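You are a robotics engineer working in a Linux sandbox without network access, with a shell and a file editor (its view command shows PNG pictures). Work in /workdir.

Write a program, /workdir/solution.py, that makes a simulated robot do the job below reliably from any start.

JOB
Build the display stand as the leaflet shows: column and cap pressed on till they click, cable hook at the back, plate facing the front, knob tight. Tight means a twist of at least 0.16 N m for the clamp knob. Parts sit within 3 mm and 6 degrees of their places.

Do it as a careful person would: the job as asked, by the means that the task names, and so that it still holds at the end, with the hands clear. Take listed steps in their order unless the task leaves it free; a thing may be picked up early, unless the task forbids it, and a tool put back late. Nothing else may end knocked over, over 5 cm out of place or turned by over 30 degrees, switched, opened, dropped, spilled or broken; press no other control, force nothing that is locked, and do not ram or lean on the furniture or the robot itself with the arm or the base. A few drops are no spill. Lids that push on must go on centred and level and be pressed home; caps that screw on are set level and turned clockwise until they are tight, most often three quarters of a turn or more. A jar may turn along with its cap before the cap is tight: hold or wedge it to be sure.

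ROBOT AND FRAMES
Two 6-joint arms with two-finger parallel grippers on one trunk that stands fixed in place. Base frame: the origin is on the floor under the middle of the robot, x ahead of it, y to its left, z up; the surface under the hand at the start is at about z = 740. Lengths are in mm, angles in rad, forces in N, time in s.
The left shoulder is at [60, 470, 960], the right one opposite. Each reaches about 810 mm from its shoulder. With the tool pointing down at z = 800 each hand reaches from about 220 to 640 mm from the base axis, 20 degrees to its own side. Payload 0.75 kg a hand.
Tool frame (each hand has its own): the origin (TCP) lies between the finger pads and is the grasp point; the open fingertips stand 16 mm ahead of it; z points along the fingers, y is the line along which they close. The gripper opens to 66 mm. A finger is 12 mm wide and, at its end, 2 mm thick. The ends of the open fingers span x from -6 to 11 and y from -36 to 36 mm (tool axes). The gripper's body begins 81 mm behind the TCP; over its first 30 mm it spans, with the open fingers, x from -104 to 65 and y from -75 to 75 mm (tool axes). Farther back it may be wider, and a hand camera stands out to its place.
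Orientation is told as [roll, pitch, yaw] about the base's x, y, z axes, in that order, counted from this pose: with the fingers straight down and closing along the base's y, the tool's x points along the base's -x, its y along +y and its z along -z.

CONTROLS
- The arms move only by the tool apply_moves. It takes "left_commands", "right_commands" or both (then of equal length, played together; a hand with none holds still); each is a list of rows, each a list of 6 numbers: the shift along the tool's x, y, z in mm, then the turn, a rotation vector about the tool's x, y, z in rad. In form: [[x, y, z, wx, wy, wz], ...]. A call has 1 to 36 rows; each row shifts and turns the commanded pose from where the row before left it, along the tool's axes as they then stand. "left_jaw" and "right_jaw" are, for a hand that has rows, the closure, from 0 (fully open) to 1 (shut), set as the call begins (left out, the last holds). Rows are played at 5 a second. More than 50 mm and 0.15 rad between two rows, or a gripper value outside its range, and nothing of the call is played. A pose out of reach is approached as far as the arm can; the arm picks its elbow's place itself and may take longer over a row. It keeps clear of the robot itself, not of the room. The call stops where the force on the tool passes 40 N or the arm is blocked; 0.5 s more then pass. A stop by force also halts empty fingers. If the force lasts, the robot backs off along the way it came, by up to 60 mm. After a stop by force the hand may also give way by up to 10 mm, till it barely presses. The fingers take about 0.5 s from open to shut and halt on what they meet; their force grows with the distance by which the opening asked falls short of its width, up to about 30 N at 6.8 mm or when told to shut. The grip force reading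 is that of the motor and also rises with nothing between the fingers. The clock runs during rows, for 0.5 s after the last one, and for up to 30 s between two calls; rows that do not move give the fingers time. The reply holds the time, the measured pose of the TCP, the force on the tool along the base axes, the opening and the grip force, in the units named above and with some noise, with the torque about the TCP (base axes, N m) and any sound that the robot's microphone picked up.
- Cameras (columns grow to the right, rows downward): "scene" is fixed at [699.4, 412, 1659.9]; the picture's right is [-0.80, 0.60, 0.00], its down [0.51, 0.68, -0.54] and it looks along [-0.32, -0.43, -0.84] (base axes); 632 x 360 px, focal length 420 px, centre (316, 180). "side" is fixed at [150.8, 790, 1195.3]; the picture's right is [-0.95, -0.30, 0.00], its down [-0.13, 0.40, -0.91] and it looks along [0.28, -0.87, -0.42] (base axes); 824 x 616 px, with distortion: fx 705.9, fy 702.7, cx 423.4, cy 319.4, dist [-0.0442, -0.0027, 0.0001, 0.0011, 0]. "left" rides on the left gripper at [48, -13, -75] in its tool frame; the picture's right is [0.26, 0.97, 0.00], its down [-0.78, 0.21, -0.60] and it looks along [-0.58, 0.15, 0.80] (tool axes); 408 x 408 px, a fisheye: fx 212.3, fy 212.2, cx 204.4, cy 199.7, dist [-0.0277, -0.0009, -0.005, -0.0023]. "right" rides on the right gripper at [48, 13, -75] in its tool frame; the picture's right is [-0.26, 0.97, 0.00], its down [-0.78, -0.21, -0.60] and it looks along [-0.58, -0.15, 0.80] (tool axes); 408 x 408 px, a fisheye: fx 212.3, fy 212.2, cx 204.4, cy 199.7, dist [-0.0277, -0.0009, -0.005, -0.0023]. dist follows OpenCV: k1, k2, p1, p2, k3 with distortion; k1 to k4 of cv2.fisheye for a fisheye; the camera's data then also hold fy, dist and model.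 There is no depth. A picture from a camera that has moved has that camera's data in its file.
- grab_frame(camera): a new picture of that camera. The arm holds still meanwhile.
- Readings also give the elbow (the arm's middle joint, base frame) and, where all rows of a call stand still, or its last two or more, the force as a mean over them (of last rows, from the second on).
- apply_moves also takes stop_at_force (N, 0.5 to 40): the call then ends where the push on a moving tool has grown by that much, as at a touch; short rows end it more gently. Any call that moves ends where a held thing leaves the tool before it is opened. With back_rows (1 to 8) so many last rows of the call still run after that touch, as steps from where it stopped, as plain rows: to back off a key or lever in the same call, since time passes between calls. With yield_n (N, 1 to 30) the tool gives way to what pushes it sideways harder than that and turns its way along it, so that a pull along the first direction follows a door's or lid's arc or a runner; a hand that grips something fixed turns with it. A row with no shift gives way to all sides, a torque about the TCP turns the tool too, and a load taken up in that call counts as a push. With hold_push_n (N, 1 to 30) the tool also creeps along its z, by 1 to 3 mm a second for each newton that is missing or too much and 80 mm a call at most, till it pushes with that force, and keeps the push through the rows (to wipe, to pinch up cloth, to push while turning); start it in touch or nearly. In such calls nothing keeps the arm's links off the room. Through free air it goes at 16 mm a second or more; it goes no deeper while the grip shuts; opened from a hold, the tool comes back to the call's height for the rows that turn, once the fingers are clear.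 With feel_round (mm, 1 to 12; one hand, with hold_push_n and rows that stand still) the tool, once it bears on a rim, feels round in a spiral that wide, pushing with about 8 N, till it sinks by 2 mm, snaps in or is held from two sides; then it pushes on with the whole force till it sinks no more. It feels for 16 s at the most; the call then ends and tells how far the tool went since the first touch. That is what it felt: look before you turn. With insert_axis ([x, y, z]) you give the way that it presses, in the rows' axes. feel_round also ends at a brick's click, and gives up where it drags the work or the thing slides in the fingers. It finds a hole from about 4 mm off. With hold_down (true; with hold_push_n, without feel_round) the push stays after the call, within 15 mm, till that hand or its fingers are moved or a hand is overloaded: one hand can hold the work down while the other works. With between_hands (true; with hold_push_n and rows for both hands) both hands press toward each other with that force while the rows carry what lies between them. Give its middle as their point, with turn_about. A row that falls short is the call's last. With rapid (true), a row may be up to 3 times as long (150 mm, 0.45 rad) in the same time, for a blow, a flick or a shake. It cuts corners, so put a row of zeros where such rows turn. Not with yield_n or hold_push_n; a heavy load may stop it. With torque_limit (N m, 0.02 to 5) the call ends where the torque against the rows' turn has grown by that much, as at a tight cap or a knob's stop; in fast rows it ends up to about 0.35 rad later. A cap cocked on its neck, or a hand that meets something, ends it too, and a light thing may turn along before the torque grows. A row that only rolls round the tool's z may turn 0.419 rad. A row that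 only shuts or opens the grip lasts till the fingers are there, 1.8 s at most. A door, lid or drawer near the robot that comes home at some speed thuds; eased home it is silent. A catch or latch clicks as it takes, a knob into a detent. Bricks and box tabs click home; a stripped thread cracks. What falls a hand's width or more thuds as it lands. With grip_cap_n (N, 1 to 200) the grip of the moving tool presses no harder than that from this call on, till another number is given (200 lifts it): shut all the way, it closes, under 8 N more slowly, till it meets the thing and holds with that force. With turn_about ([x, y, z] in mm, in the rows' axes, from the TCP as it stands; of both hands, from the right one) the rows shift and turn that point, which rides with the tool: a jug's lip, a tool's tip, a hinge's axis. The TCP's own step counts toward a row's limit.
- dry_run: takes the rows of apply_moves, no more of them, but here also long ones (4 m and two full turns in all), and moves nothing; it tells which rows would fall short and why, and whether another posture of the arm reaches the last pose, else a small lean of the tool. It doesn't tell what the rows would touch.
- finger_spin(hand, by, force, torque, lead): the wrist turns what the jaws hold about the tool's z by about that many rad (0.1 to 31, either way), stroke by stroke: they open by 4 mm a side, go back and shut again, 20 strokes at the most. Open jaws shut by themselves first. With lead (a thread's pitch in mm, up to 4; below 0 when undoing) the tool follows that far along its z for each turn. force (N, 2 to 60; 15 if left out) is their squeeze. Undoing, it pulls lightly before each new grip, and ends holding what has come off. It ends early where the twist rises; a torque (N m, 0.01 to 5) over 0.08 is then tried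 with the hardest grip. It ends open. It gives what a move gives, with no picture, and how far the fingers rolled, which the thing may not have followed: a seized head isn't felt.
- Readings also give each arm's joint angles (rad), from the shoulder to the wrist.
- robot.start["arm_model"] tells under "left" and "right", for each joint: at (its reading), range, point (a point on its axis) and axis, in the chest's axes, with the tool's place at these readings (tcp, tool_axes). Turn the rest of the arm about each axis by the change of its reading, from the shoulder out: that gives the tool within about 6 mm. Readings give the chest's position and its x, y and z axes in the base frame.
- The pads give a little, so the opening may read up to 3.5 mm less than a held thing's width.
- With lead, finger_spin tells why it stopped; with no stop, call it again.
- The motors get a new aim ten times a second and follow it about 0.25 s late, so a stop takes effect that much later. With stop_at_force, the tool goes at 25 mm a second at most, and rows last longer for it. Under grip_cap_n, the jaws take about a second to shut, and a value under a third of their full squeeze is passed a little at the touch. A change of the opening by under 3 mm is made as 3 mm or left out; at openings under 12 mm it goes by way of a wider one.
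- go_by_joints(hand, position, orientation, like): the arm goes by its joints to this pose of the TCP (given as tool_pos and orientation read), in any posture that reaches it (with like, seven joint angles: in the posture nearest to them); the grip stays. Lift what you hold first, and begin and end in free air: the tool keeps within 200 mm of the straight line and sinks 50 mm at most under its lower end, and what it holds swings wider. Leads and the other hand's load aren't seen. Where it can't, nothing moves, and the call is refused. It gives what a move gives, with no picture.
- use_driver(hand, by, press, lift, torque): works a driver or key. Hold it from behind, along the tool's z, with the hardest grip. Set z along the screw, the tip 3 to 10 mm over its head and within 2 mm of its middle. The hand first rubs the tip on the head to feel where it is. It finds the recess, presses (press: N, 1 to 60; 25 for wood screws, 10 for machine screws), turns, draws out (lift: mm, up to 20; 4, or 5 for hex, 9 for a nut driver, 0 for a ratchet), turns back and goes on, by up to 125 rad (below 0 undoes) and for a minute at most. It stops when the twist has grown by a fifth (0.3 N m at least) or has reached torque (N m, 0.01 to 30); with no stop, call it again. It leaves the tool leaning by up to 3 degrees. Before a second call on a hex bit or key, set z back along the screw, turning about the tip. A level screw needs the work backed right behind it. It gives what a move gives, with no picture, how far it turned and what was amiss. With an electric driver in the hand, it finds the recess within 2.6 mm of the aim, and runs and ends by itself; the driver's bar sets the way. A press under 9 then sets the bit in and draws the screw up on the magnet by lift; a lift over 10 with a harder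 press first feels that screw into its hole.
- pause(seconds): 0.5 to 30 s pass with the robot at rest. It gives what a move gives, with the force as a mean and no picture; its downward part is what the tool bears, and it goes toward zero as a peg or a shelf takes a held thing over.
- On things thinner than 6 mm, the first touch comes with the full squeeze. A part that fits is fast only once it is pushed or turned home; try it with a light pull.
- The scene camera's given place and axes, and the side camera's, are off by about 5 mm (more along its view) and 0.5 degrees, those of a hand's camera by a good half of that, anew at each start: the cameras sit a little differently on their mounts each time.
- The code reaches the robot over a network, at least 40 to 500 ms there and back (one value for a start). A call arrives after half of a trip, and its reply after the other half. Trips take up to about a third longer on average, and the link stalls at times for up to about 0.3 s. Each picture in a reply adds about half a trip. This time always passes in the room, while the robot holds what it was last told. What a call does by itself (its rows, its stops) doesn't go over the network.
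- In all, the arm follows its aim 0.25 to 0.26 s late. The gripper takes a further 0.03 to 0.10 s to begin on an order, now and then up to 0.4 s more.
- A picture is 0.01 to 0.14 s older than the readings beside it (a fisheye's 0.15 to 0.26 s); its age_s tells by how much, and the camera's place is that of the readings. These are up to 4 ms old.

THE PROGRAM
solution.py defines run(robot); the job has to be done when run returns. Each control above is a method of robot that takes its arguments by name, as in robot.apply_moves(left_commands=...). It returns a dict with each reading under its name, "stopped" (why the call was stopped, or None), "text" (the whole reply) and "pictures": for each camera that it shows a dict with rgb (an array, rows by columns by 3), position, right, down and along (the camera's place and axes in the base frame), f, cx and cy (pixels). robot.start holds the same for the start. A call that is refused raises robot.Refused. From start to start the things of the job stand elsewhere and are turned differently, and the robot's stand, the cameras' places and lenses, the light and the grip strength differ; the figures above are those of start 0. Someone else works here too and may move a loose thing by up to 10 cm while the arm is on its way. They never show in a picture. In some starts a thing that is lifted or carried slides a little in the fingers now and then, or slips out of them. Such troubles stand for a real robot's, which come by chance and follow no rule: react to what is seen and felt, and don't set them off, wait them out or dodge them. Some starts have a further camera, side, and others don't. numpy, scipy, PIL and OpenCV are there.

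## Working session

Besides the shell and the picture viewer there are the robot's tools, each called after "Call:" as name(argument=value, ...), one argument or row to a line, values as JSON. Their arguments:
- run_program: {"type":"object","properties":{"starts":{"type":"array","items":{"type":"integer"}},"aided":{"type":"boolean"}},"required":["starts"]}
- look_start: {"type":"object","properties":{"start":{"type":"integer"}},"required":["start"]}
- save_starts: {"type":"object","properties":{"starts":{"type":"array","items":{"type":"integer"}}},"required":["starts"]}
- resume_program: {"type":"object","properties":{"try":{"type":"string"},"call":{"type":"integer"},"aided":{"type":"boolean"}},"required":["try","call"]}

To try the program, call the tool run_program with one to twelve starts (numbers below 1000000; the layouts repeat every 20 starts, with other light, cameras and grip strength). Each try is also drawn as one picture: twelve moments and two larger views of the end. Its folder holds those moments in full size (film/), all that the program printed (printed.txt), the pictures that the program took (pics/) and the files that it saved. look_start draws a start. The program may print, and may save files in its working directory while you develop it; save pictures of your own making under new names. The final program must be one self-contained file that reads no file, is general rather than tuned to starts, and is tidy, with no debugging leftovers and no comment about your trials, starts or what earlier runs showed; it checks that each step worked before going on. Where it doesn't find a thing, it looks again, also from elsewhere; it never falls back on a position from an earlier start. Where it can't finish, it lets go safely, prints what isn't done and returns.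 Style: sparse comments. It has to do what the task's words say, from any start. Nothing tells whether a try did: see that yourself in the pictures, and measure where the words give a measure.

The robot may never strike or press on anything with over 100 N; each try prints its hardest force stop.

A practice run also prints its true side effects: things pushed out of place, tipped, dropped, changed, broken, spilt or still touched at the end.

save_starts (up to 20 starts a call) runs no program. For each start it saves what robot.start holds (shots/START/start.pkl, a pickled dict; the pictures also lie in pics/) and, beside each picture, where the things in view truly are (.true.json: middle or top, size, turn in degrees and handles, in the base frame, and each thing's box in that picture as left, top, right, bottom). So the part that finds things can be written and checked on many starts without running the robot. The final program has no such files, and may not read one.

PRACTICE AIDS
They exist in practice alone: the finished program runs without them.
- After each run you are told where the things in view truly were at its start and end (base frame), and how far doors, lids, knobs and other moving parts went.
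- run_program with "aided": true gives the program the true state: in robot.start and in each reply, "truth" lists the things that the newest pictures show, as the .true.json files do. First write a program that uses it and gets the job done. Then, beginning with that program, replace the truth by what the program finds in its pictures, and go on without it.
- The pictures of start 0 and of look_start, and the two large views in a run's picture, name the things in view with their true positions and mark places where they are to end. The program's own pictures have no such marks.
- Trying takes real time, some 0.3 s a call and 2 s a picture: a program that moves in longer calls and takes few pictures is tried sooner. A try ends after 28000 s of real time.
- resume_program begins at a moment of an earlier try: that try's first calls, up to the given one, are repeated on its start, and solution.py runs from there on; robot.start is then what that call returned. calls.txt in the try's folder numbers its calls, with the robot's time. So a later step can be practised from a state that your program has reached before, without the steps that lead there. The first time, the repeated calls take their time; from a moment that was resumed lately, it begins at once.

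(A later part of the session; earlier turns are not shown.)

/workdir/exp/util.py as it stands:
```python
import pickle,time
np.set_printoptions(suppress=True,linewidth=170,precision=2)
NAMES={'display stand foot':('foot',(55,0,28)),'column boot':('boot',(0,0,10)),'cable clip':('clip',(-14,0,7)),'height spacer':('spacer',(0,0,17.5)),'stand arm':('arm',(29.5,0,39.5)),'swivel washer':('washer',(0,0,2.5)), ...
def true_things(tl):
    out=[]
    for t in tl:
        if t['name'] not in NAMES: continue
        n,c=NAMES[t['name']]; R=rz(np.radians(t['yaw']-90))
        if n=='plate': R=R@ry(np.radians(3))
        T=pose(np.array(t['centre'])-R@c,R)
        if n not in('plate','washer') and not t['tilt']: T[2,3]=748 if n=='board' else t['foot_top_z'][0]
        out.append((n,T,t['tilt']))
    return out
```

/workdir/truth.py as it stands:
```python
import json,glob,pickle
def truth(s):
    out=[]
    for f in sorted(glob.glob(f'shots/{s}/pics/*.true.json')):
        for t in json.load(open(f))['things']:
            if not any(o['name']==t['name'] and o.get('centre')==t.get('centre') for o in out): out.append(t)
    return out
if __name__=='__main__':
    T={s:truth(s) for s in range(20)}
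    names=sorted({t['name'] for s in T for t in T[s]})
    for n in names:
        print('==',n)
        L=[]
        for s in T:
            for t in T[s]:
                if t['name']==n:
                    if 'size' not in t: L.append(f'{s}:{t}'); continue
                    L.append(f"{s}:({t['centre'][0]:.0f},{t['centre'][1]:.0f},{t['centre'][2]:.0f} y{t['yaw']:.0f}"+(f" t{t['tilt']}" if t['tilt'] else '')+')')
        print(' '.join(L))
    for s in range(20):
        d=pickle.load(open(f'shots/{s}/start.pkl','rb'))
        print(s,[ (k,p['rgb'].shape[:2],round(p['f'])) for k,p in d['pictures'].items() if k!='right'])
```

```bash
cd /workdir; cat dev.py t26.py; cat exp/dbg.py; ls exp; cat build.py; grep -n -E "^Trouble|thud" runs/030_start*/printed.txt | cut -c1-220
```

```text
import sys,pickle,glob,time,os
exec(open('build.py').read())
exec(compile(source(os.environ.get('MODS','').split() or None),'program','exec'))
from undist import sheet
from truth import truth
exec(open('exp/util.py').read())
def load_survey(s):
    st,log=pickle.load(open(glob.glob(f'runs/0[12][90]_start{s}/survey.pkl')[0],'rb'))
    tl=list(st['truth'])
    for l in log:
        tl+=[t for t in l[2]['truth'] if not any(o['name']==t['name'] and norm(np.array(o['centre'])-t['centre'])<5 for o in tl)]
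    return st,log,tl
import os; os.environ['OPENBLAS_NUM_THREADS']='1'
exec(open('dev.py').read()); cv2.setNumThreads(1)
def survey(s):
    st,log,tl=load_survey(s)
    class Rb: start=st; Refused=KeyError
    job=Job(Rb); A={a.name:a for a in job.arms}; V=[]
    for i in (3,2,4,5,6,0,8,7,9,10,11,1):
        h,m,g=log[i]
        for a in A.values(): a.note(m)
        Rb.grab_frame=lambda camera:dict(g,text='')
        if job.scene.anchor(job.shoot(A[h],bool(V))): V.append(job.views[-1])
    return job,V,true_things(tl)
if __name__=='__main__':
  for s in map(int,sys.argv[1:]):
    t0=time.time(); job,V,TT=survey(s); sc=job.scene
    m=[sc.find(k,V,usual_rests) for k in SEARCH_ORDER]
    B=[U for n,U,t in TT if n=='board'][0]; out=[]
    for t in sc.things[1:]:
        T=B@inv(sc.board.T)@t.T
        e=min((norm(apply(T,t.shape.centre)-apply(U,t.shape.centre)),tl) for n,U,tl in TT+[(t.kind,pose(),0)] if n==t.kind)
        if e[0]>3 or t.kind=='cap': out.append(f'{t.kind}:{e[0]:.1f}/t{e[1]}')
    print(s,len(V),m,' '.join(out),f'{time.time()-t0:.0f}s',flush=True)
  import resource; print('peak MB',resource.getrusage(resource.RUSAGE_SELF).ru_maxrss/1024)
import time
CUR={}; LOG=[]; T0=time.time(); FROM=None; SNAP=True
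def pr(*a): print(f'[{JOB.robot.n}]',*a,flush=True)
def fmt(T): return f'({T[0,3]:.1f},{T[1,3]:.1f},{T[2,3]:.1f} y{np.degrees(heading(T)):.1f} t{np.degrees(lean(T)):.1f})'
def f6(d): return '['+' '.join(f'{x:.1f}' for x in d*spread_of(1,57.3))+']'
def overlay(view,items,scale=2,gamma=0.7):
    im=cv2.resize((255*(view.rgb/255.)**gamma).astype(np.uint8),None,fx=scale,fy=scale,interpolation=cv2.INTER_CUBIC)
    for shape,X,others in items:
        p,t,m,w,c=view.edges(shape,X,others)
        if not len(p): continue
        uv,n,J=view.linearise(X,p,t,m); o,st=view.search(uv,n,1)
        for q,a,b in zip(uv,o,st):
            cv2.circle(im,tuple(((q+0.5)*scale*16-8).astype(int)),12,(0,255,0) if abs(a)<0.8 and b>0.3 else (255,0,255),-1,cv2.LINE_AA,4)
    return im
def snap(view,things,tag):
    im=overlay(view,[(t.shape,inv(view.node.T)@t.where(),[(o.shape,o.where()) for o in things if o is not t]) for t in things])
    cv2.imwrite(f'v{JOB.robot.n:04d}_{tag}.jpg',im[...,::-1])
def wrap_method(cls,name,before=None,after=None):
    f=getattr(cls,name)
    def g(s,*a,**k):
        m=before(s,*a,**k) if before else None
        r=f(s,*a,**k)
        if after: after(r,m,s,*a,**k)
        return r
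    setattr(cls,name,g)
def true_of(kind,near):
    c=[t for t in JOB.robot.truth or [] if NAMES.get(t['name'],[0])[0]==kind]
    if not c: return ''
    t=min(c,key=lambda t:norm(t['centre']-near[:3,3])); return f"true{t['centre']} y{t['yaw']-90:.0f} t{t['tilt']} mine{apply(near,NAMES[t['name']][1]).round(0)}"
def _refit(r,m,s,view,thing,**k):
    pr(f'    refit {thing.kind} {r:.2f} moved {f6(difference(m,thing.T))}')
    CUR['tag']=thing.kind
wrap_method(Scene,'refit',lambda s,v,t,**k:t.T,_refit)
def _cf(r,m,s,view,thing,*a):
    pr(f'    seen on post {thing.kind} {r:.2f} {fmt(thing.T)}',true_of(thing.kind,thing.where())); snap(view,s.things,'post_'+thing.kind)
wrap_method(Scene,'choose_fit',None,_cf)
wrap_method(Scene,'find',None,lambda r,m,s,kinds,views,*a:pr('  find',kinds,len(views),'views; missing',r))
def _call(r,m,s,control,**o):
    for l in r['text'].split('\n'):
        if not l.startswith(('t:','left_','right_','chest','stops so far','head pan')) and 'joints allow' not in l and l.strip(): pr('   >>',l[:200])
wrap_method(Arm,'call',None,_call)
def _settle(r,m,s,G,*a,**k): pr(f'    settle {r:.1f} in {JOB.robot.n-m} calls {f6(difference(G,s.where()))}')
wrap_method(Arm,'settle',lambda s,*a,**k:JOB.robot.n,_settle)
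wrap_method(Worker,'reach',lambda s,arm,part,tool,w:pr(f'  reach {arm.name} {part.kind} at {fmt(part.where())} tilt {np.degrees(tilt(part.where()@tool)):.0f} q {arm.solve(part.where()@tool)}',true_of(part.kind,part.where())))
wrap_method(Worker,'pick',None,lambda r,m,s,arm,part,tool,w:pr(f'  picked width {arm.width} off {f6(difference(pose(PAD),part.T@tool@pose(PAD)))}'))
wrap_method(Worker,'put',lambda s,arm,spot:pr('  put',fmt(spot)))
wrap_method(Worker,'drag',lambda s,arm,foot,tool,path:pr('  drag',fmt(path[0]),fmt(path[-1])),lambda r,m,s,arm,foot,*a:pr('  dragged',fmt(foot.T),true_of('foot',foot.T)))
def _inst(s,step,arm,seat,low): CUR.update(step=step,seat=seat); pr(f'  install {step.kind} {arm.name} low {low:.0f} entry {step.entry:.0f} tilt {np.degrees(tilt(s.part(step.base).where()@seat@inv(arm.held.T))):.0f}')
wrap_method(Job,'install',_inst,lambda r,m,s,*a:CUR.clear())
_look0=Worker.look
def _look(s,arm,*d,**k):
    try: return _look0(s,arm,*d,**k)
    finally:
        snap(s.views[-1],s.scene.things,d[0].kind if d else 'x')
        if 'step' in CUR and arm.held: pr('     on seat',f6(difference(s.part(CUR['step'].base).where()@CUR['seat'],arm.held.where())))
Worker.look=_look
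wrap_method(Arm,'exert',None,lambda r,m,s,G,forces,*a,**k:pr(f'    exert {norm(forces[0]):.0f} d {(s.where()-G)[:3,3].round(1)} F {JOB.robot.last[s.name+"_force"]}'))
wrap_method(Arm,'roll',None,lambda r,m,arm,a,st,**k:pr(f'    roll {a:.2f} to {arm.q[5]:.2f} twist {arm.twist} w {arm.width} {r}'))
wrap_method(Arm,'learn',None,lambda r,m,arm,short,side:pr(f'        learn {arm.name[0]} short {(1e3*short).round()} side {side.round(1)} bias {(1e3*arm.bias).round()} lag {(1e3*arm.lag).round()}'))
wrap_method(Arm,'grip',None,lambda r,m,arm,o:pr(f'    grip {o:.0f} -> {arm.width}'))
wrap_method(Arm,'feel_for_hole',lambda arm:pr('    feel'))
wrap_method(Worker,'rake',lambda s,arm,part,tool,pull:pr('  rake',pull),lambda r,m,s,arm,part,*a:pr('  raked',fmt(part.T),true_of(part.kind,part.T)))
wrap_method(Worker,'find_again',lambda s,t:pr('  find_again',t.kind))
wrap_method(Job,'push_home',lambda s,t:pr('  push_home',t.kind))
wrap_method(Job,'press_with_tips',lambda s,t:pr('  press_with_tips',t.kind))
wrap_method(Job,'seek',lambda s,t:pr('  seek',t.kind))
wrap_method(Room,'withdraw',lambda s,a:pr('    withdraw',a.name))
def _anch(r,m,s,view): pr('    anchor',r)
wrap_method(Scene,'anchor',None,_anch)
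def _surv(r,m,s):
    for t in s.scene.things: pr('   ',t.kind,fmt(t.T),true_of(t.kind,t.T))
wrap_method(Job,'survey',None,_surv)
wrap_method(Job,'twist_home',None,lambda r,m,s,arm:pr(f'    twist_home {r} {arm.q[5]:.2f} twist {arm.twist}'))
wrap_method(Job,'swivel',lambda s,p,a:pr(f'  swivel {np.degrees(a):.1f}'))
class Stop(Exception): pass
TROUBLES=[0]; MOST=9; LIMIT=8500
def _rec(s,t):
    TROUBLES[0]+=t is not None
    if TROUBLES[0]>MOST: raise Stop()
wrap_method(Worker,'recover',_rec)
def _adv(s,*a):
    if time.time()-T0>LIMIT: raise Stop()
    name=a[0].kind if a else 'near'; ck_save(s,name); pr('==',name,f'real {time.time()-T0:.0f} sim {JOB.robot.t:.0f}')
wrap_method(Job,'advance',_adv)
def run(robot):
    try: run2(robot)
    except Stop: print('STOPPED: too many troubles')
def run2(robot):
    global JOB
    if FROM:
        JOB=ck_load(robot,FROM)
        try: JOB.build()
        except Defeat as t: print('gave up',t)
        JOB.clear_hands()
    else:
        JOB=Job(Counter(robot)); JOB.run()
    pr('end',f'real {time.time()-T0:.0f}')
aid.py
base.py
ck.py
dbg.py
e1.py
e10.py
e11.py
e12.py
e13.py
e14.py
e15.py
e16.py
e17.py
e2.py
e20.py
e3.py
e4.py
e5.py
e6.py
e7.py
e8.py
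e9.py
j.py
plot.py
pmodels.py
util.py
import os,sys
ORDER='head geo shape parts view belief arm room find plan work job'.split()
def source(mods=None):
    return ''.join(open(f'/workdir/src/{m}.py').read() for m in (mods or ORDER) if os.path.exists(f'/workdir/src/{m}.py'))
if __name__=='__main__' and sys.argv[0].endswith('build.py'):
    s=source()+''.join('\n\n'+open(f'/workdir/exp/{e}.py').read() for e in sys.argv[1:])
    compile(s,'solution.py','exec'); open('/workdir/solution.py','w').write(s.rstrip()+'\n')
runs/030_start62/printed.txt:210:Trouble: the spacer is not where it was.
runs/030_start62/printed.txt:249:Trouble: the spacer slipped out of the fingers.
runs/030_start64/printed.txt:252:Trouble: the arm slipped out of the fingers.
runs/030_start64/printed.txt:266:Trouble: the arm is not on its post.
runs/030_start70/printed.txt:127:Trouble: the boot has shifted in the fingers.
runs/030_start71/printed.txt:369:Trouble: the washer has shifted in the fingers.
runs/030_start73/printed.txt:254:Trouble: the fingers did not get round the spacer.
runs/030_start73/printed.txt:261:Trouble: the spacer is not where it was.
runs/030_start74/printed.txt:296:Trouble: the boot has shifted in the fingers.
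runs/030_start74/printed.txt:429:Trouble: the spacer is not where it was.
runs/030_start75/printed.txt:134:[96]    >> heard: thud
runs/030_start75/printed.txt:433:Trouble: the knob is not where it was.
runs/030_start79/printed.txt:112:Trouble: the boot is not where it was.
runs/030_start79/printed.txt:145:Trouble: the boot is not where it was.
runs/030_start79/printed.txt:178:Trouble: the boot is not where it was.
runs/030_start79/printed.txt:211:Trouble: the boot is not where it was.
runs/030_start79/printed.txt:243:Trouble: the boot is not where it was.
runs/030_start79/printed.txt:276:Trouble: the boot is not where it was.
runs/030_start79/printed.txt:309:Trouble: the boot is not where it was.
runs/030_start79/printed.txt:349:Trouble: the fingers did not get round the boot.
runs/030_start79/printed.txt:356:Trouble: the boot is not where it was.
runs/030_start79/printed.txt:389:Trouble: the boot is not where it was.
```

```bash
cd /workdir; grep -v " learn " runs/030_start79/printed.txt | head -150 | cut -c1-200; ls runs/030_start79 | head -50; ls runs/0[12][90]_start*/survey.pkl | wc -l
```

```text
[4]     anchor True
[6]     anchor True
[8]     anchor True
[10]     anchor True
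[12]     anchor True
[14]     anchor True
[16]     anchor True
[18]     anchor True
[20]     anchor True
[22]     anchor True
[24]     anchor True
[26]     anchor True
[26]   find ['foot'] 12 views; missing []
[26]   find ['arm', 'plate', 'knob', 'clip', 'boot', 'cap'] 12 views; missing []
[26]   find ['washer', 'spacer', 'spacer', 'column'] 12 views; missing []
[26]     board (536.2,-101.6,748.1 y-178.0 t0.0) true[535.0, -99.0, 774.0] y-178 t0 mine[ 536. -102.  774.]
[26]     foot (591.0,-99.8,748.0 y-178.0 t0.1) true[535.0, -99.0, 776.0] y-178 t0 mine[ 536. -102.  776.]
[26]     cap (430.2,65.2,748.0 y-178.0 t0.0) true[428.0, 67.0, 757.0] y-178 t0 mine[430.  65. 757.]
[26]     knob (555.7,-386.6,747.9 y-163.8 t0.0) true[555.0, -383.0, 756.0] y-178 t0 mine[ 556. -387.  756.]
[26]     clip (528.1,44.4,747.8 y-8.8 t0.0) true[512.0, 49.0, 755.0] y-9 t0 mine[514.  47. 755.]
[26]     arm (434.4,-351.6,748.0 y86.9 t0.1) true[435.0, -320.0, 787.0] y87 t0 mine[ 436. -322.  787.]
[26]     plate (628.2,-289.1,786.0 y-178.1 t3.4) true[609.0, -286.0, 799.0] y-178 t3 mine[ 610. -290.  798.]
[26]     boot (541.3,285.2,749.9 y-100.8 t9.1) true[646.0, 57.0, 758.0] y-261 t0 mine[541. 287. 760.]
[26]     spacer (649.0,52.7,734.8 y-172.4 t4.7) true[538.0, 290.0, 757.0] y-189 t0 mine[648.  54. 752.]
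[26]     spacer (399.4,204.7,747.8 y-165.1 t0.4) true[397.0, 206.0, 765.0] y15 t0 mine[399. 205. 765.]
[26]     column (621.8,172.0,748.0 y-178.1 t0.0) true[619.0, 175.0, 848.0] y-178 t0 mine[622. 172. 848.]
[26]     washer (636.5,-384.6,753.3 y-163.8 t2.0) true[635.0, -380.0, 758.0] y-178 t0 mine[ 636. -385.  756.]
[26] == column real 371 sim 51
[26]   drag (591.0,-99.8,748.0 y-178.0 t0.1) (516.0,-72.1,748.0 y-161.3 t0.0)
[26]   reach right foot at (591.0,-99.8,748.0 y-178.0 t0.1) tilt 22 q [ 0.69  1.07  0.76 -0.28  1.    0.77] true[535.0, -99.0, 776.0] y-178 t0 mine[ 536. -102.  776.]
[28]     refit foot 0.65 moved [-0.3 -0.2 -0.1 0.0 0.0 0.4]
[30]     refit foot 0.71 moved [-0.3 0.1 0.1 0.0 0.0 0.1]
[31]     settle 1.4 in 1 calls [0.2 0.9 -1.5 0.2 0.5 0.5]
[32]     settle 1.6 in 0 calls [1.7 0.4 2.3 0.1 0.1 -0.1]
[33]     grip 0 -> 29.0
[34]     exert 4 d [ 9.2 -4.9 -2.5] F [18.5, 8.1, -0.5]
[35]     exert 6 d [11.5 -5.5 -2.5] F [18.5, 4.9, -0.7]
[36]     exert 9 d [ 8.6 -4.9 -2.6] F [20.3, 2.0, 0.4]
[37]     exert 11 d [ 1.9  1.  -2.6] F [15.2, -1.7, 2.0]
[38]     exert 11 d [ 1.6  0.8 -2.6] F [19.9, 4.3, 1.4]
[39]     exert 11 d [ 1.8  0.3 -2.6] F [14.8, 1.5, 2.3]
[40]     exert 11 d [-0.1  2.1 -2.6] F [15.8, 1.2, 1.8]
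[41]     exert 10 d [ 0.5  2.3 -2.3] F [13.6, 3.3, 1.0]
[42]     exert 9 d [ 1.1  1.9 -2.4] F [14.8, 3.9, 1.6]
[45]     grip 43 -> 42.9
[45]     withdraw right
[47]     refit foot 0.66 moved [-0.8 0.8 -0.1 -0.0 -0.0 -0.7]
[47]   dragged (521.1,-72.1,747.9 y-162.5 t0.1) true[467.0, -87.0, 776.0] y-162 t0 mine[469. -89. 776.]
[47] == column real 664 sim 109
[47] == column real 670 sim 109
[47]   reach left column at (621.8,172.0,748.1 y-178.1 t0.0) tilt 53 q [ 0.67  0.63  1.35 -1.07  0.66  1.44] true[619.0, 175.0, 848.0] y-178 t0 mine[622. 172. 848.]
[50]     refit column 0.74 moved [0.1 0.4 -0.1 0.0 -0.0 0.1]
[52]     refit column 0.80 moved [0.1 -0.1 0.0 -0.0 0.0 -0.1]
[52]     settle 1.7 in 0 calls [1.5 -1.0 -0.5 -0.0 0.3 -0.1]
[53]     settle 1.3 in 0 calls [1.9 0.5 1.1 -0.2 0.3 -0.2]
[54]     grip 0 -> 35.4
[56]     refit column 0.79 moved [0.3 0.4 0.8 0.2 -0.0 0.1]
[56]   picked width 35.4 off [-2.2 -0.0 -1.7 0.1 -0.2 -0.1]
[56] == column real 753 sim 133
[56]   install column left low 0 entry 42 tilt 52
[58]     refit column 0.84 moved [-1.4 -0.6 -3.1 -0.2 0.6 -0.1]
[58]     refit foot 0.68 moved [-0.0 0.0 0.1 0.0 0.0 0.1]
[58]      on seat [4.5 -2.2 52.3 -0.2 -0.5 0.1]
[61]     settle 3.2 in 3 calls [0.1 -0.7 0.1 0.1 0.9 -0.2]
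[62]     refit column 0.83 moved [-0.1 -0.0 -0.1 -0.0 0.0 -0.0]
[62]     refit foot 0.69 moved [-0.2 -0.1 0.0 -0.0 0.0 -0.0]
[62]      on seat [3.1 1.6 49.7 0.3 -0.7 0.1]
[65]     settle 1.2 in 3 calls [-0.7 1.4 0.1 -0.2 0.4 -0.3]
[67]     refit column 0.82 moved [-0.6 -0.0 -0.0 -0.0 0.2 -0.0]
[67]      on seat [-0.4 0.4 29.1 0.1 0.3 -0.0]
[69]     exert 10 d [ 0.4 -1.   1.7] F [-1.6, 1.2, 10.9]
[70]     exert 15 d [ 0.5 -0.9  1.7] F [-3.8, 3.4, 18.4]
[71]     exert 19 d [ 0.4 -0.8  1.6] F [1.4, -2.0, 23.3]
[72]    >> heard: snap
[72]     exert 22 d [ 0.1 -0.1  0.6] F [-1.7, 2.2, 28.4]
[75]     grip 49 -> 49.6
[75]     withdraw left
[76] == column real 944 sim 166
The column is on.
[76] == boot real 944 sim 166
[76]   reach left boot at (541.3,285.1,749.9 y-100.9 t9.1) tilt 44 q [ 0.64  1.06  1.01 -0.76  1.48  2.31] true[646.0, 57.0, 758.0] y-261 t0 mine[541. 287. 760.]
[78]     refit boot 0.26 moved [-9.9 -1.5 3.3 -1.5 5.8 1.8]
Trouble: the boot is not where it was.
[78]   find_again boot
[80]     refit boot 0.46 moved [9.6 3.9 -1.0 1.5 -2.6 -1.8]
[82]     anchor True
[84]     anchor True
[86]     anchor True
[88]     anchor True
[90]     anchor True
[92]     anchor True
[94]     anchor True
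[96]     anchor True
[98]     anchor True
[100]     anchor True
[102]     anchor True
[104]     anchor True
[104]   find ['boot'] 12 views; missing []
[104] == boot real 1110 sim 222
[104]   reach left boot at (540.6,284.2,750.8 y-99.8 t9.9) tilt 53 q [ 0.42  0.65  2.08  0.1  -0.5   0.2 ] true[646.0, 57.0, 758.0] y-261 t0 mine[541. 286. 761.]
[106]     refit boot 0.00 moved [0.0 0.0 0.0 0.0 0.0 0.0]
Trouble: the boot is not where it was.
[106]   find_again boot
[108]     refit boot 0.26 moved [-2.1 3.9 -1.0 -1.9 5.8 -2.7]
[110]     anchor True
[112]     anchor True
[114]     anchor True
[116]     anchor True
[118]     anchor True
[120]     anchor True
[122]     anchor True
[124]     anchor True
[126]     anchor True
[128]     anchor True
[130]     anchor True
[132]     anchor True
[132]   find ['boot'] 12 views; missing []
[132] == boot real 1291 sim 283
[132]   reach left boot at (540.4,284.6,751.5 y-99.8 t9.0) tilt 44 q [ 0.64  1.11  0.9  -0.73  1.57  2.23] true[646.0, 57.0, 758.0] y-261 t0 mine[541. 286. 761.]
[134]     refit boot 0.27 moved [-7.3 -0.3 2.8 1.7 5.2 1.9]
Trouble: the boot is not where it was.
[134]   find_again boot
[136]     refit boot 0.28 moved [4.0 1.2 -2.5 1.2 -0.5 -2.1]
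[138]     anchor True
[140]     anchor True
[142]     anchor True
[144]     anchor True
[146]     anchor True
[148]     anchor True
[150]     anchor True
[152]     anchor True
[154]     anchor True
[156]     anchor True
[158]     anchor True
[160]     anchor True
[160]   find ['boot'] 12 views; missing []
[160] == boot real 1461 sim 344
[160]   reach left boot at (543.0,285.6,748.7 y-101.4 t8.8) tilt 58 q [ 0.43  0.69  2.1   0.12 -0.65  0.15] true[646.0, 57.0, 758.0] y-261 t0 mine[542. 287. 759.]
[162]     refit boot 0.24 moved [-0.1 7.9 2.9 -4.4 3.7 -0.8]
Trouble: the boot is not where it was.
[162]   find_again boot
[164]     refit boot 0.39 moved [-2.7 -3.8 -7.5 -2.1 0.8 1.2]
[166]     anchor True
[169]     anchor True
[171]     anchor True
[173]     anchor True
[175]     anchor True
[177]     anchor True
[179]     anchor True
[181]     anchor True
calls.txt
ck_0047_column.pkl
ck_0056_column.pkl
ck_0076_boot.pkl
ck_0076_column.pkl
film.png
printed.txt
solution.py
v0028_foot.jpg
v0030_foot.jpg
v0047_foot.jpg
v0050_column.jpg
v0052_column.jpg
v0056_column.jpg
v0058_column.jpg
v0062_column.jpg
v0067_column.jpg
v0078_boot.jpg
v0080_boot.jpg
v0106_boot.jpg
v0108_boot.jpg
v0134_boot.jpg
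v0136_boot.jpg
v0162_boot.jpg
v0164_boot.jpg
v0191_boot.jpg
v0193_boot.jpg
v0219_boot.jpg
v0221_boot.jpg
v0247_boot.jpg
v0249_boot.jpg
v0275_boot.jpg
v0277_boot.jpg
v0287_boot.jpg
v0289_boot.jpg
v0315_boot.jpg
20
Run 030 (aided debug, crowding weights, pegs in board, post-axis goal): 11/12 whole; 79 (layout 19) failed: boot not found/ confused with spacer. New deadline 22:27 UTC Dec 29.
```

```bash
cd /workdir; cat src/parts.py src/view.py; cat exp/util.py exp/ck.py
```

```text
# The parts, in mm: each has its origin at the bottom of its bore or stub, and x toward the stand's front

FOOT_TOP, STUB_TOP, COLUMN_LENGTH, STUD_X, STUD_TOP, CAP_PLUG, CAP_TOP = 14.0, 56.0, 200.0, 70.0, 79.0, 7.8, 17.7
# In how many turns about its upright axis a part looks the same
TURNS = {"foot": 1, "column": 4, "boot": 4, "clip": 1, "spacer": 4, "arm": 1, "washer": 12, "plate": 1, "cap": 4,
         "knob": 12}
REVERSIBLE = ("spacer", "washer")


def disc(r):
    return square(2 * r, r), r


def sleeve(width, height, r=4.5, taper=0.0):
    s = Shape()
    s.prism(square(width, r), r, 0, height, taper=taper, bore=(square(37.5, 0.5), 0.5))
    return s


def make_shapes():
    s = {name: Shape() for name in ("column", "washer", "plate", "cap", "knob")}
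    s["board"] = Shape(3.0)
    s["board"].prism(rect(-150.2, 150.2, -320.4, 320.4, 13), 13, -8, 0, fillet=1.0, rims=(0.3, 1), sides=0)
    s["foot"] = Shape(2.0)
    s["foot"].prism(np.array([[119.5, -78.3], [119.5, 78.3], [-9.4, 49.4], [-9.4, -49.4]]), 25.5, 0, FOOT_TOP,
                    fillet=3.0, rims=(0.4, 1))
    s["foot"].prism(square(28.7, 0.3), 0.3, FOOT_TOP, 48.2, fillet=0.1, rims=(0.5, 0))
    s["foot"].prism(square(28.7, 0.3), 0.3, 48.2, STUB_TOP, taper=1.75, fillet=0.1, rims=(0, 1))
    bore = square(29.3, 0.5), 0.5
    s["column"].prism(square(36, 4), 4, 0, COLUMN_LENGTH, fillet=0.3, bore=bore)
    s["column"].rim(square(36, 4), 4, 12, 1, 0, 0, 1, painted=True)
    s["boot"] = sleeve(56.4, 19.8, taper=5.0)
    s["clip"] = sleeve(47, 14)
    s["clip"].wire(lift([[-23.5, -12], [-42, -12], [-47.4, -6.4], [-47.4, 6.4], [-42, 12], [-32, 12]], 7), 2.8)
    s["spacer"] = sleeve(45, 35, 4.2)
    s["arm"] = sleeve(49, 34.2)
    s["arm"].prism(rect(22, STUD_X, -13, 13, 0.1), 0.1, 0, 34.2, sides=0)
    s["arm"].prism(square(26, 13) + [STUD_X, 0], 13, 0, 34.2)
    s["arm"].prism(square(7.2, 3.6) + [STUD_X, 0], 3.6, 34.2, STUD_TOP, rims=(0, 1))
    s["washer"].prism(*disc(12.9), 0, 5, bore=disc(4.3))
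    s["plate"].prism(*disc(12.9), 0, 26.2, bore=disc(4.1))
    s["plate"].prism(rect(7, 46, -7, 7, 0.5), 0.5, 0, 26.2, sides=0)
    s["plate"].prism(square(92, 9), 9, 45, 48.2, frame=pose([0, 0, 13.2], ry(np.pi / 2)), fillet=0.5)
    s["cap"].prism(square(25.8, 1), 1, 0, 1.3, taper=-1.3, fillet=0.1, rims=(0.5, 0), sides=0)
    s["cap"].prism(square(28.4, 1), 1, 1.3, CAP_PLUG, fillet=0.1, rims=(0.5, 0))
    s["cap"].prism(square(37, 4.2), 4.2, CAP_PLUG, 15.7, fillet=0.1)
    s["cap"].prism(square(37, 4.2), 4.2, 15.7, CAP_TOP, taper=2, fillet=0.1, rims=(0, 0.6), sides=0)
    s["knob"].prism(*disc(15.7), 5, 17, bore=disc(3.9))
    s["knob"].prism(*disc(9), 0, 5, bore=disc(3.9), rims=(0.3, 0), sides=0)
    return {name: shape.done() for name, shape in s.items()}


def make_finger():
    """One finger, with y counted from its gripping face."""
    s = Shape()
    s.solid([[7.6, 0, 16], [-1.1, 0, 15.4], [7.6, 1.5, 16], [-1.1, 1.5, 15.4], [10.1, 3.95, 12], [-25.1, 6.9, -52],
             [19.5, 6, -40], [19.5, 26, -40], [-22, 7.5, -60], [-22, 26, -60], [20, 8, -60], [20, 26, -60]])
    s.solid([[x, y, z] for y in (7.5, 26.5) for x, z in ((19, -40), (26, -46), (29.5, -52), (28, -58), (19, -62))])
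    s.box(-18, 21, 8, 26.5, -81, -60)
    return s.done()


def make_gripper():
    s = Shape()
    for box in ((-22, 24, -75, 75, -100, -78), (36, 66, -28, 28, -98, -70),
                (-104, -58, -22, 22, -135, -92), (-60, -20, -15, 15, -135, -105),
                (-25, 30, -30, 30, -160, -100), (-25, 25, -25, 25, -220, -160)):
        s.box(*box)
    return s.done()


def finger_edges(width):
    s = Shape(1.0)
    s.corners = [FINGER.points]
    for side in (1, -1):
        for a, b, n1, n2, weight in (([7.6, 0.05, 16], [-1.1, 0, 15.4], [0, -1, 0], [0, 0, 1], 2),
                                     ([-1.75, 0.37, 12], [-25.1, 6.9, -52], [0, -1, 0.1], [-1, 0, 0.3], 1),
                                     ([10.1, 3.95, 12], [17.5, 20.1, -25], [1, 0, 0.2], [0, 1, 0.3], 1)):
            flip, shift = np.array([1, side, 1]), np.array([0, width / 2, 0])
            s.edge((a + shift) * flip, (b + shift) * flip, n1 * flip, n2 * flip, weight=weight)
    return s.done()


def block(*box):
    s = Shape()
    s.box(*box)
    return s.done()


def inner_middle(shape):
    points = shape.centre + shape.half * np.random.default_rng(0).uniform(-1, 1, (20000, 3))
    return points[shape.distance(points) < 0].mean(0)


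def ways_to_lie(kind):
    """The poses in which a part can lie on level ground, with its middle over the origin; the upright one first."""
    planes, middle = planes_of(SHAPES[kind].points), MIDDLES[kind]
    found = {}
    for plane in planes[np.argsort(planes[:, 2])]:
        down, height = plane[:3], -plane @ np.r_[middle, 1]
        R = Rotation.align_vectors([-UP], [down])[0].as_matrix()
        around = middle + (rz(np.arange(8) * np.pi / 4) @ [2, 0, -height]) @ R
        if (around @ planes[:, :3].T + planes[:, 3]).max() < 0.02:
            key = tuple(down.round(1) + 0.0) if TURNS[kind] == 1 else round(down[2], 1)
            found.setdefault(key, pose(height * UP, R) @ pose(-middle))
    return [T for T in found.values() if T[2, 2] > -0.9 or kind not in REVERSIBLE]


SHAPES = make_shapes()
MIDDLES = {kind: inner_middle(shape) for kind, shape in SHAPES.items()}
RESTS = {kind: ways_to_lie(kind)[:1 if kind in ("foot", "washer") else None] for kind in TURNS}
FINGER, GRIPPER = make_finger(), make_gripper()


# Pictures

LENS_CIRCLE = 1.055


def crowding(uv):
    """How many of the points fall on about the same pixels as each of them."""
    return np.exp(-cdist(uv, uv, "sqeuclidean").clip(0, 40) / 2.9).sum(1)


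class View:
    """One picture of a hand's fisheye camera; its node is the camera's pose in the room."""

    def __init__(self, picture, node, mount, width):
        self.rgb = np.ascontiguousarray(picture["rgb"])
        self.image = self.rgb.astype(np.float32)
        self.f = np.array([picture["f"], picture["fy"]])
        self.c = np.array([picture["cx"], picture["cy"]])
        self.dist = [float(k) for k in picture["dist"]]
        self.node, self.mount, self.width = node, mount, width
        self.screens = []

    def project(self, P):
        x, y, z = np.moveaxis(P, -1, 0)
        r = np.sqrt(x * x + y * y + 1e-12)
        t = np.arctan2(r, z)
        scale = t * self.stretch(t) / r
        return np.stack([v * scale * f + c for v, f, c in zip((x, y), self.f.tolist(), self.c.tolist())], -1)

    def stretch(self, angle):
        k, t2 = self.dist, np.minimum(angle, 1.3) ** 2
        return 1 + t2 * (k[0] + t2 * (k[1] + t2 * (k[2] + t2 * k[3])))

    def rays(self, uv):
        xy = (np.asarray(uv, float) - self.c) / self.f
        t = rd = norm(xy) + 1e-9
        for _ in range(6):
            t = rd / self.stretch(t)
        return np.concatenate([xy * (np.sin(t) / rd)[..., None], np.cos(t)[..., None]], -1)

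    def inside(self, uv, border=4):
        framed = ((uv > border) & (uv < np.array(self.rgb.shape[1::-1]) - 1 - border)).all(-1)
        return framed & (norm(uv - self.c) < LENS_CIRCLE * self.f[0] - border)

    def sample(self, uv, image):
        flat = uv.reshape(-1, 2).astype(np.float32)
        count = len(flat)
        flat = np.concatenate([flat, np.zeros((1024 - count % 1024, 2), np.float32)])
        out = cv2.remap(image, flat.reshape(-1, 1024, 2), None, cv2.INTER_LINEAR, borderMode=cv2.BORDER_REPLICATE)
        return out.reshape((len(flat),) + image.shape[2:])[:count].reshape(uv.shape[:-1] + image.shape[2:])

    def behind_hand(self, P, margin=1.2):
        """Which points, given in the camera's frame, the gripper hides."""
        Q, eye = apply(self.mount, P), self.mount[:3, 3]
        hidden = unit(Q - eye)[:, 2] < 0.07
        for s in (1, -1):
            flip, shift = np.array([1, s, 1]), np.array([0, self.width / 2, 0])
            hidden |= FINGER.blocked(Q * flip - shift, eye * flip - shift, margin)
        return hidden

    def hidden(self, P, others):
        """Which points, given in the camera's frame, are out of view."""
        hidden = ~self.inside(self.project(P))
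        hidden[~hidden] = self.behind_hand(P[~hidden])
        for shape, T in self.screens + list(others):
            X = inv(T) @ self.node.T
            Q, eye = apply(X, P), X[:3, 3]
            share = np.clip((Q - eye) @ (shape.centre - eye) / (dot(Q - eye, Q - eye) + 1e-9), 0, 1)
            near = ~hidden & (norm(eye + share[:, None] * (Q - eye) - shape.centre) < shape.reach)
            if near.any():
                hidden[near] = shape.blocked(Q[near], eye)
        return hidden

    def edges(self, shape, X, others=(), spacing=3.0):
        """The visible edge points of a shape whose pose in the camera's frame is X."""
        eye = inv(X)[:3, 3]
        near = max(norm(eye - shape.centre) - 0.5 * shape.reach, 60)
        found = shape.outline(eye, max(1, int(round(spacing * near / self.f[0] / shape.step))))
        P = apply(X, found[0] + 0.5 * found[2])
        keep = self.inside(self.project(P)) if others is None else ~self.hidden(P, others)
        p, t, m, weight, contour = (column[keep] for column in found)
        return p, t, m, weight / crowding(self.project(apply(X, p))), contour

    def linearise(self, X, p, t, m):
        """Pixel places, outward pixel normals, and the pixels gained along these by small moves of the shape."""
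        pc = apply(X, p)
        uv = self.project(pc)
        J = np.stack([(self.project(pc + 0.01 * e) - uv) / 0.01 for e in X[:3, :3].T], -1)
        d = unit(np.einsum("nij,nj->ni", J, t))
        n = np.c_[d[:, 1], -d[:, 0]]
        n *= np.where(dot(n, np.einsum("nij,nj->ni", J, m)) < 0, -1, 1)[:, None]
        g = np.einsum("ni,nij->nj", n, J)
        return uv, n, np.c_[g, np.cross(p, g)]

    def search(self, uv, n, spread):
        """The offset of the likeliest picture edge near each point, and its strength from 0 to 1."""
        reach = np.ceil(2.2 * spread + 0.5) + 1
        s = np.arange(-reach, reach + 0.01, 0.5)
        sideways = np.array([-1.5, -0.5, 0.5, 1.5])[:, None] * np.c_[-n[:, 1], n[:, 0]][:, None, None]
        colour = self.sample(uv[:, None, None] + s[:, None, None] * n[:, None, None] + sideways, self.image).mean(2)
        step = norm(colour[:, 3:] - colour[:, :-3]) / np.sqrt(3)
        level = (colour[:, 3:] + colour[:, :-3]).mean(-1) / 2
        strength = (step ** 2 / (step ** 2 + (3.0 + 0.08 * level) ** 2))[:, 1:-1]
        s = ((s[3:] + s[:-3]) / 2)[1:-1]
        a, b, c = step[:, :-2], step[:, 1:-1], step[:, 2:]
        merit = np.where((b >= a) & (b > c), strength * b ** 0.3, 0) * np.exp(-0.5 * (s / (1.3 * spread)) ** 2)
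        k = np.arange(len(uv)), merit.argmax(1)
        offset = s[k[1]] + 0.25 * np.clip((a[k] - c[k]) / np.minimum(a[k] - 2 * b[k] + c[k], -1e-6), -1, 1)
        return offset, strength[k] * (merit[k] > 0)


import pickle,time
np.set_printoptions(suppress=True,linewidth=170,precision=2)
NAMES={'display stand foot':('foot',(55,0,28)),'column boot':('boot',(0,0,10)),'cable clip':('clip',(-14,0,7)),'height spacer':('spacer',(0,0,17.5)),'stand arm':('arm',(29.5,0,39.5)),'swivel washer':('washer',(0,0,2.5)),'mounting plate':('plate',(18,0,13)),'stand column':('column',(0,0,100)),'clamp knob':('knob',(0,0,8.5)),'column cap':('cap',(0,0,9)),'cream parts board':('board',(0,0,26))}
def true_things(tl):
    out=[]
    for t in tl:
        if t['name'] not in NAMES: continue
        n,c=NAMES[t['name']]; R=rz(np.radians(t['yaw']-90))
        if n=='plate': R=R@ry(np.radians(3))
        T=pose(np.array(t['centre'])-R@c,R)
        if n not in('plate','washer') and not t['tilt']: T[2,3]=748 if n=='board' else t['foot_top_z'][0]
        out.append((n,T,t['tilt']))
    return out
import pickle,io,os
class Counter:
    def __init__(s,robot,n=0): s.__dict__.update(r=robot,n=n,start=robot.start,Refused=robot.Refused,truth=robot.start.get('truth'),last=robot.start,t=0)
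    def __getattr__(s,k):
        f=getattr(s.r,k)
        def g(**o):
            r=f(**o); s.n+=1; s.last=r; s.t=r.get('t',s.t)
            if 'truth' in r and r.get('pictures'): s.truth=r['truth']
            return r
        return g
def ck_save(job,name):
    robot=job.robot; ids={id(v):k for k,v in SHAPES.items()}
    class P(pickle.Pickler):
        def persistent_id(self,o):
            if isinstance(o,type) and globals().get(o.__name__) is o: return ('class',o.__name__)
            if o is robot: return ('robot',0)
            if id(o) in ids: return ('shape',ids[id(o)])
    with open(f'ck_{robot.n:04d}_{name}.pkl','wb') as f: P(f).dump(job)
def ck_load(robot,path):
    robot=Counter(robot,int(os.path.basename(path).split('_')[1]))
    class U(pickle.Unpickler):
        def persistent_load(self,p): return globals()[p[1]] if p[0]=='class' else robot if p[0]=='robot' else SHAPES[p[1]]
    return U(open(path,'rb')).load()
```

```bash
cd /workdir; cat exp/e15.py; df -h /workdir | tail -1; du -sh runs; cat src/belief.py
```

```text
import pickle
def run(robot):
    b=Belief(); room=Room(); L,R=[Arm(robot,b,h) for h in SIDE]; L.partner,R.partner=R,L
    log=[]
    def shot(a):
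        r=robot.grab_frame(camera=a.name); log.append((a.name,a.reply,r))
    def go(a,x,y,z,yaw,tilt):
        g=SIDE[a.name]; room.travel(a,inverse(a.name,aim([x,-y*g,z],yaw*g,tilt)))
    for a in (L,R): go(a,290,340,1020,0,0); shot(a)
    for a in (L,R):
        for v in ((360,110,1010,0.5,-0.2),(420,40,1010,0.7,0.15),(530,180,1010,0,0.2),(530,330,1010,-0.6,-0.2),(380,280,1010,0.9,-0.1)):
            go(a,*v); shot(a)
    pickle.dump((robot.start,log),open('survey.pkl','wb'))
/dev/vda        252G  4.9G   77G   7% /
3.0G	runs
# Estimation: one Kalman filter over the arms' errors, the cameras and the things

STATES = 6 * 56
# How far from its expected place an edge is sought in each round of a fit, in pixels; at 0, hints are followed.
FINE, HINTED = (2.5, 2, 1.5, 1.2, 1, 1), (0, 0, 3, 2.5, 2, 1.5, 1, 1)


def spread_of(shift, turn):
    return np.r_[np.broadcast_to(shift, 3), np.broadcast_to(turn, 3)]


PLAY = dict.fromkeys(TURNS, spread_of(0.6, 0.02))
PLAY.update(column=spread_of(0.2, 0.004), arm=spread_of(0.5, 0.016), plate=spread_of(0.7, 0.035))


class Guess:
    """A pose, and how it changes with the filter's state."""

    def __init__(self, T, J=np.zeros((6, STATES))):
        self.T, self.J = T, J

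    def __matmul__(self, other):
        other = other if isinstance(other, Guess) else Guess(other)
        return Guess(self.T @ other.T, adjoint(inv(other.T)) @ self.J + other.J)

    def inverse(self):
        return Guess(inv(self.T), -adjoint(self.T) @ self.J)


class Node:
    """A pose that is known only roughly."""

    def __init__(self, belief, guess, sigma):
        self.belief = belief
        self.index = min(set(range(STATES // 6)) - set(belief.nodes))
        self.slot = slice(6 * self.index, 6 * self.index + 6)
        belief.nodes[self.index] = self
        self.become(guess, sigma)

    def become(self, guess, sigma):
        guess = guess if isinstance(guess, Guess) else Guess(guess)
        P, k = self.belief.P, self.slot
        cross = guess.J @ P
        own = cross @ guess.J.T + np.diag(np.square(sigma))
        P[k], P[:, k] = cross, cross.T
        P[k, k] = own
        self.T = guess.T.copy()

    def loosen(self, sigma, pivot=pose()):
        A = adjoint(pivot)
        self.belief.P[self.slot, self.slot] += A @ np.diag(np.square(sigma)) @ A.T

    def fade(self, rest, sigma, keep):
        """Lets the estimate slip back toward a pose round which it scatters by sigma."""
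        faded = Guess(moved(rest, keep * difference(rest, self.T)), keep * self.guess().J)
        self.become(faded, sigma * np.sqrt(1 - keep ** 2))

    def guess(self):
        J = np.zeros((6, STATES))
        J[:, self.slot] = np.eye(6)
        return Guess(self.T, J)

    def nudge(self, d):
        self.T = moved(self.T, d)

    def forget(self):
        self.become(self.T, np.zeros(6))
        del self.belief.nodes[self.index]


class Offsets(Node):
    """Six joint offsets, kept where other nodes keep their pose."""

    def nudge(self, d):
        self.T = self.T + d


class Thing(Node):
    """A part, with its pose counted from its parent: the room (None), a hand or another part."""

    def __init__(self, belief, kind, guess, sigma, parent=None):
        super().__init__(belief, guess, sigma)
        self.kind, self.shape, self.parent = kind, SHAPES[kind], parent
        self.rest = None

    def rest_at(self, T):
        """Takes it that the part sits on its parent at this pose, with some play."""
        self.rest = T
        self.become(T, PLAY[self.kind])

    def place(self):
        return self.parent.place() @ self.guess() if self.parent else self.guess()

    def where(self):
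        return self.parent.where() @ self.T if self.parent else self.T

    def root(self):
        return self.parent.root() if isinstance(self.parent, Thing) else self

    def hand_to(self, parent, sigma):
        place = self.place()
        self.become(parent.place().inverse() @ place if parent else place, sigma)
        self.parent = parent


class Sight:
    """The edges of a shape in one view."""

    def __init__(self, view, shape, place, others=None):
        self.view, self.shape, self.place, self.others = view, shape, place, others
        self.score = self.count = self.support = 0.0
        self.hint = None

    def guess(self):
        return self.view.node.guess().inverse() @ self.place()

    def floor(self, X):
        eye = inv(X)[:3, 3]
        N = np.diag([0.0] * 3 + [0.004 ** 2] * 3)
        N[:3, :3] = (0.1 + 0.0008 * norm(eye)) ** 2 * np.eye(3) + 0.003 ** 2 * np.outer(eye, eye)
        return N

    def search(self, uv, n, spread):
        return self.view.search(uv, n, spread)

    def measure(self, X, spread, fresh):
        if not spread:
            H = np.diag(spread_of(1, 1e4)) * (self.hint is not None)
            return H, H @ difference(X, X if self.hint is None else self.hint)
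        if fresh:
            others = self.others and [(thing.shape, thing.where()) for thing in self.others]
            self.found = self.view.edges(self.shape, X, others)
        p, t, m, w, contour = self.found
        uv, n, J = self.view.linearise(X, p, t, m)
        offset, strength = self.search(uv, n, spread)
        self.count = w.sum()
        self.support = np.sum(w * strength * np.exp(-0.5 * (offset / 0.8) ** 2))
        self.score = self.support / (self.count + 3)
        weight = w * strength ** 2 / (1 + (offset / (0.6 * spread)) ** 2) ** 2 / spread ** 2
        J = np.c_[J, contour]
        H, b = J.T @ (J * weight[:, None]), J.T @ (weight * offset)
        # The last column lets blur thicken or thin the whole outline a little.
        gain = H[:6, 6] / (H[6, 6] + 1 / 0.25 ** 2)
        return H[:6, :6] - np.outer(gain, H[6, :6]), b[:6] - gain * b[6]


class Tie:
    """The knowledge that a pose equals a given one, within sigma along each of its axes."""

    def __init__(self, guess, T, sigma):
        self.guess, self.T, self.H = guess, T, np.diag(1 / np.square(sigma))

    def floor(self, X):
        return np.zeros((6, 6))

    def measure(self, X, spread, fresh):
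        return self.H, self.H @ difference(X, self.T)


def diagonal(blocks):
    M = np.zeros((6 * len(blocks),) * 2)
    for i, B in enumerate(blocks):
        M[6 * i:6 * i + 6, 6 * i:6 * i + 6] = B
    return M


class Belief:
    def __init__(self):
        self.P = np.zeros((STATES, STATES))
        self.nodes = {}

    def save(self):
        return self.P.copy(), [(node, node.T) for node in self.nodes.values()]

    def restore(self, saved):
        self.P = saved[0].copy()
        for node, T in saved[1]:
            node.T = T

    def covariance(self, guess):
        return guess.J @ self.P @ guess.J.T

    def sigma(self, guess):
        return np.sqrt(np.diag(self.covariance(guess)))

    def update(self, clues, spreads=FINE):
        """Moves the estimates till they agree with the clues: sights and ties."""
        if not clues:
            return
        before = [(node, node.T) for node in self.nodes.values()]
        shift, slack = np.zeros(STATES), np.zeros(6 * len(clues))
        for index, spread in enumerate(spreads):
            guesses = [clue.guess() for clue in clues]
            J = np.concatenate([g.J for g in guesses])
            N = diagonal([clue.floor(g.T) for clue, g in zip(clues, guesses)])
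            found = [clue.measure(moved(g.T, own), spread, index % 2 == 0)
                     for clue, g, own in zip(clues, guesses, slack.reshape(-1, 6))]
            H, b = diagonal([f[0] for f in found]), np.concatenate([f[1] for f in found])
            gain = self.P @ J.T
            K = np.linalg.inv(np.eye(len(b)) + H @ (J @ gain + N))
            pull = K @ (H @ (J @ shift + slack) + b)
            shift, slack = gain @ pull, N @ pull
            for node, T in before:
                node.T = T
                node.nudge(shift[node.slot])
        P = self.P - gain @ K @ H @ gain.T
        self.P = (P + P.T) / 2

    def absorb(self, sights, spreads=FINE, least=0.33):
        """Updates by those sights that fit well, and returns them."""
        saved = self.save()
        while sights:
            self.update(sights, spreads)
            good = [s for s in sights if s.score >= least]
            if all(s in good or s.count < 8 for s in sights):
                return good
            self.restore(saved)
            sights = good
        return []
```

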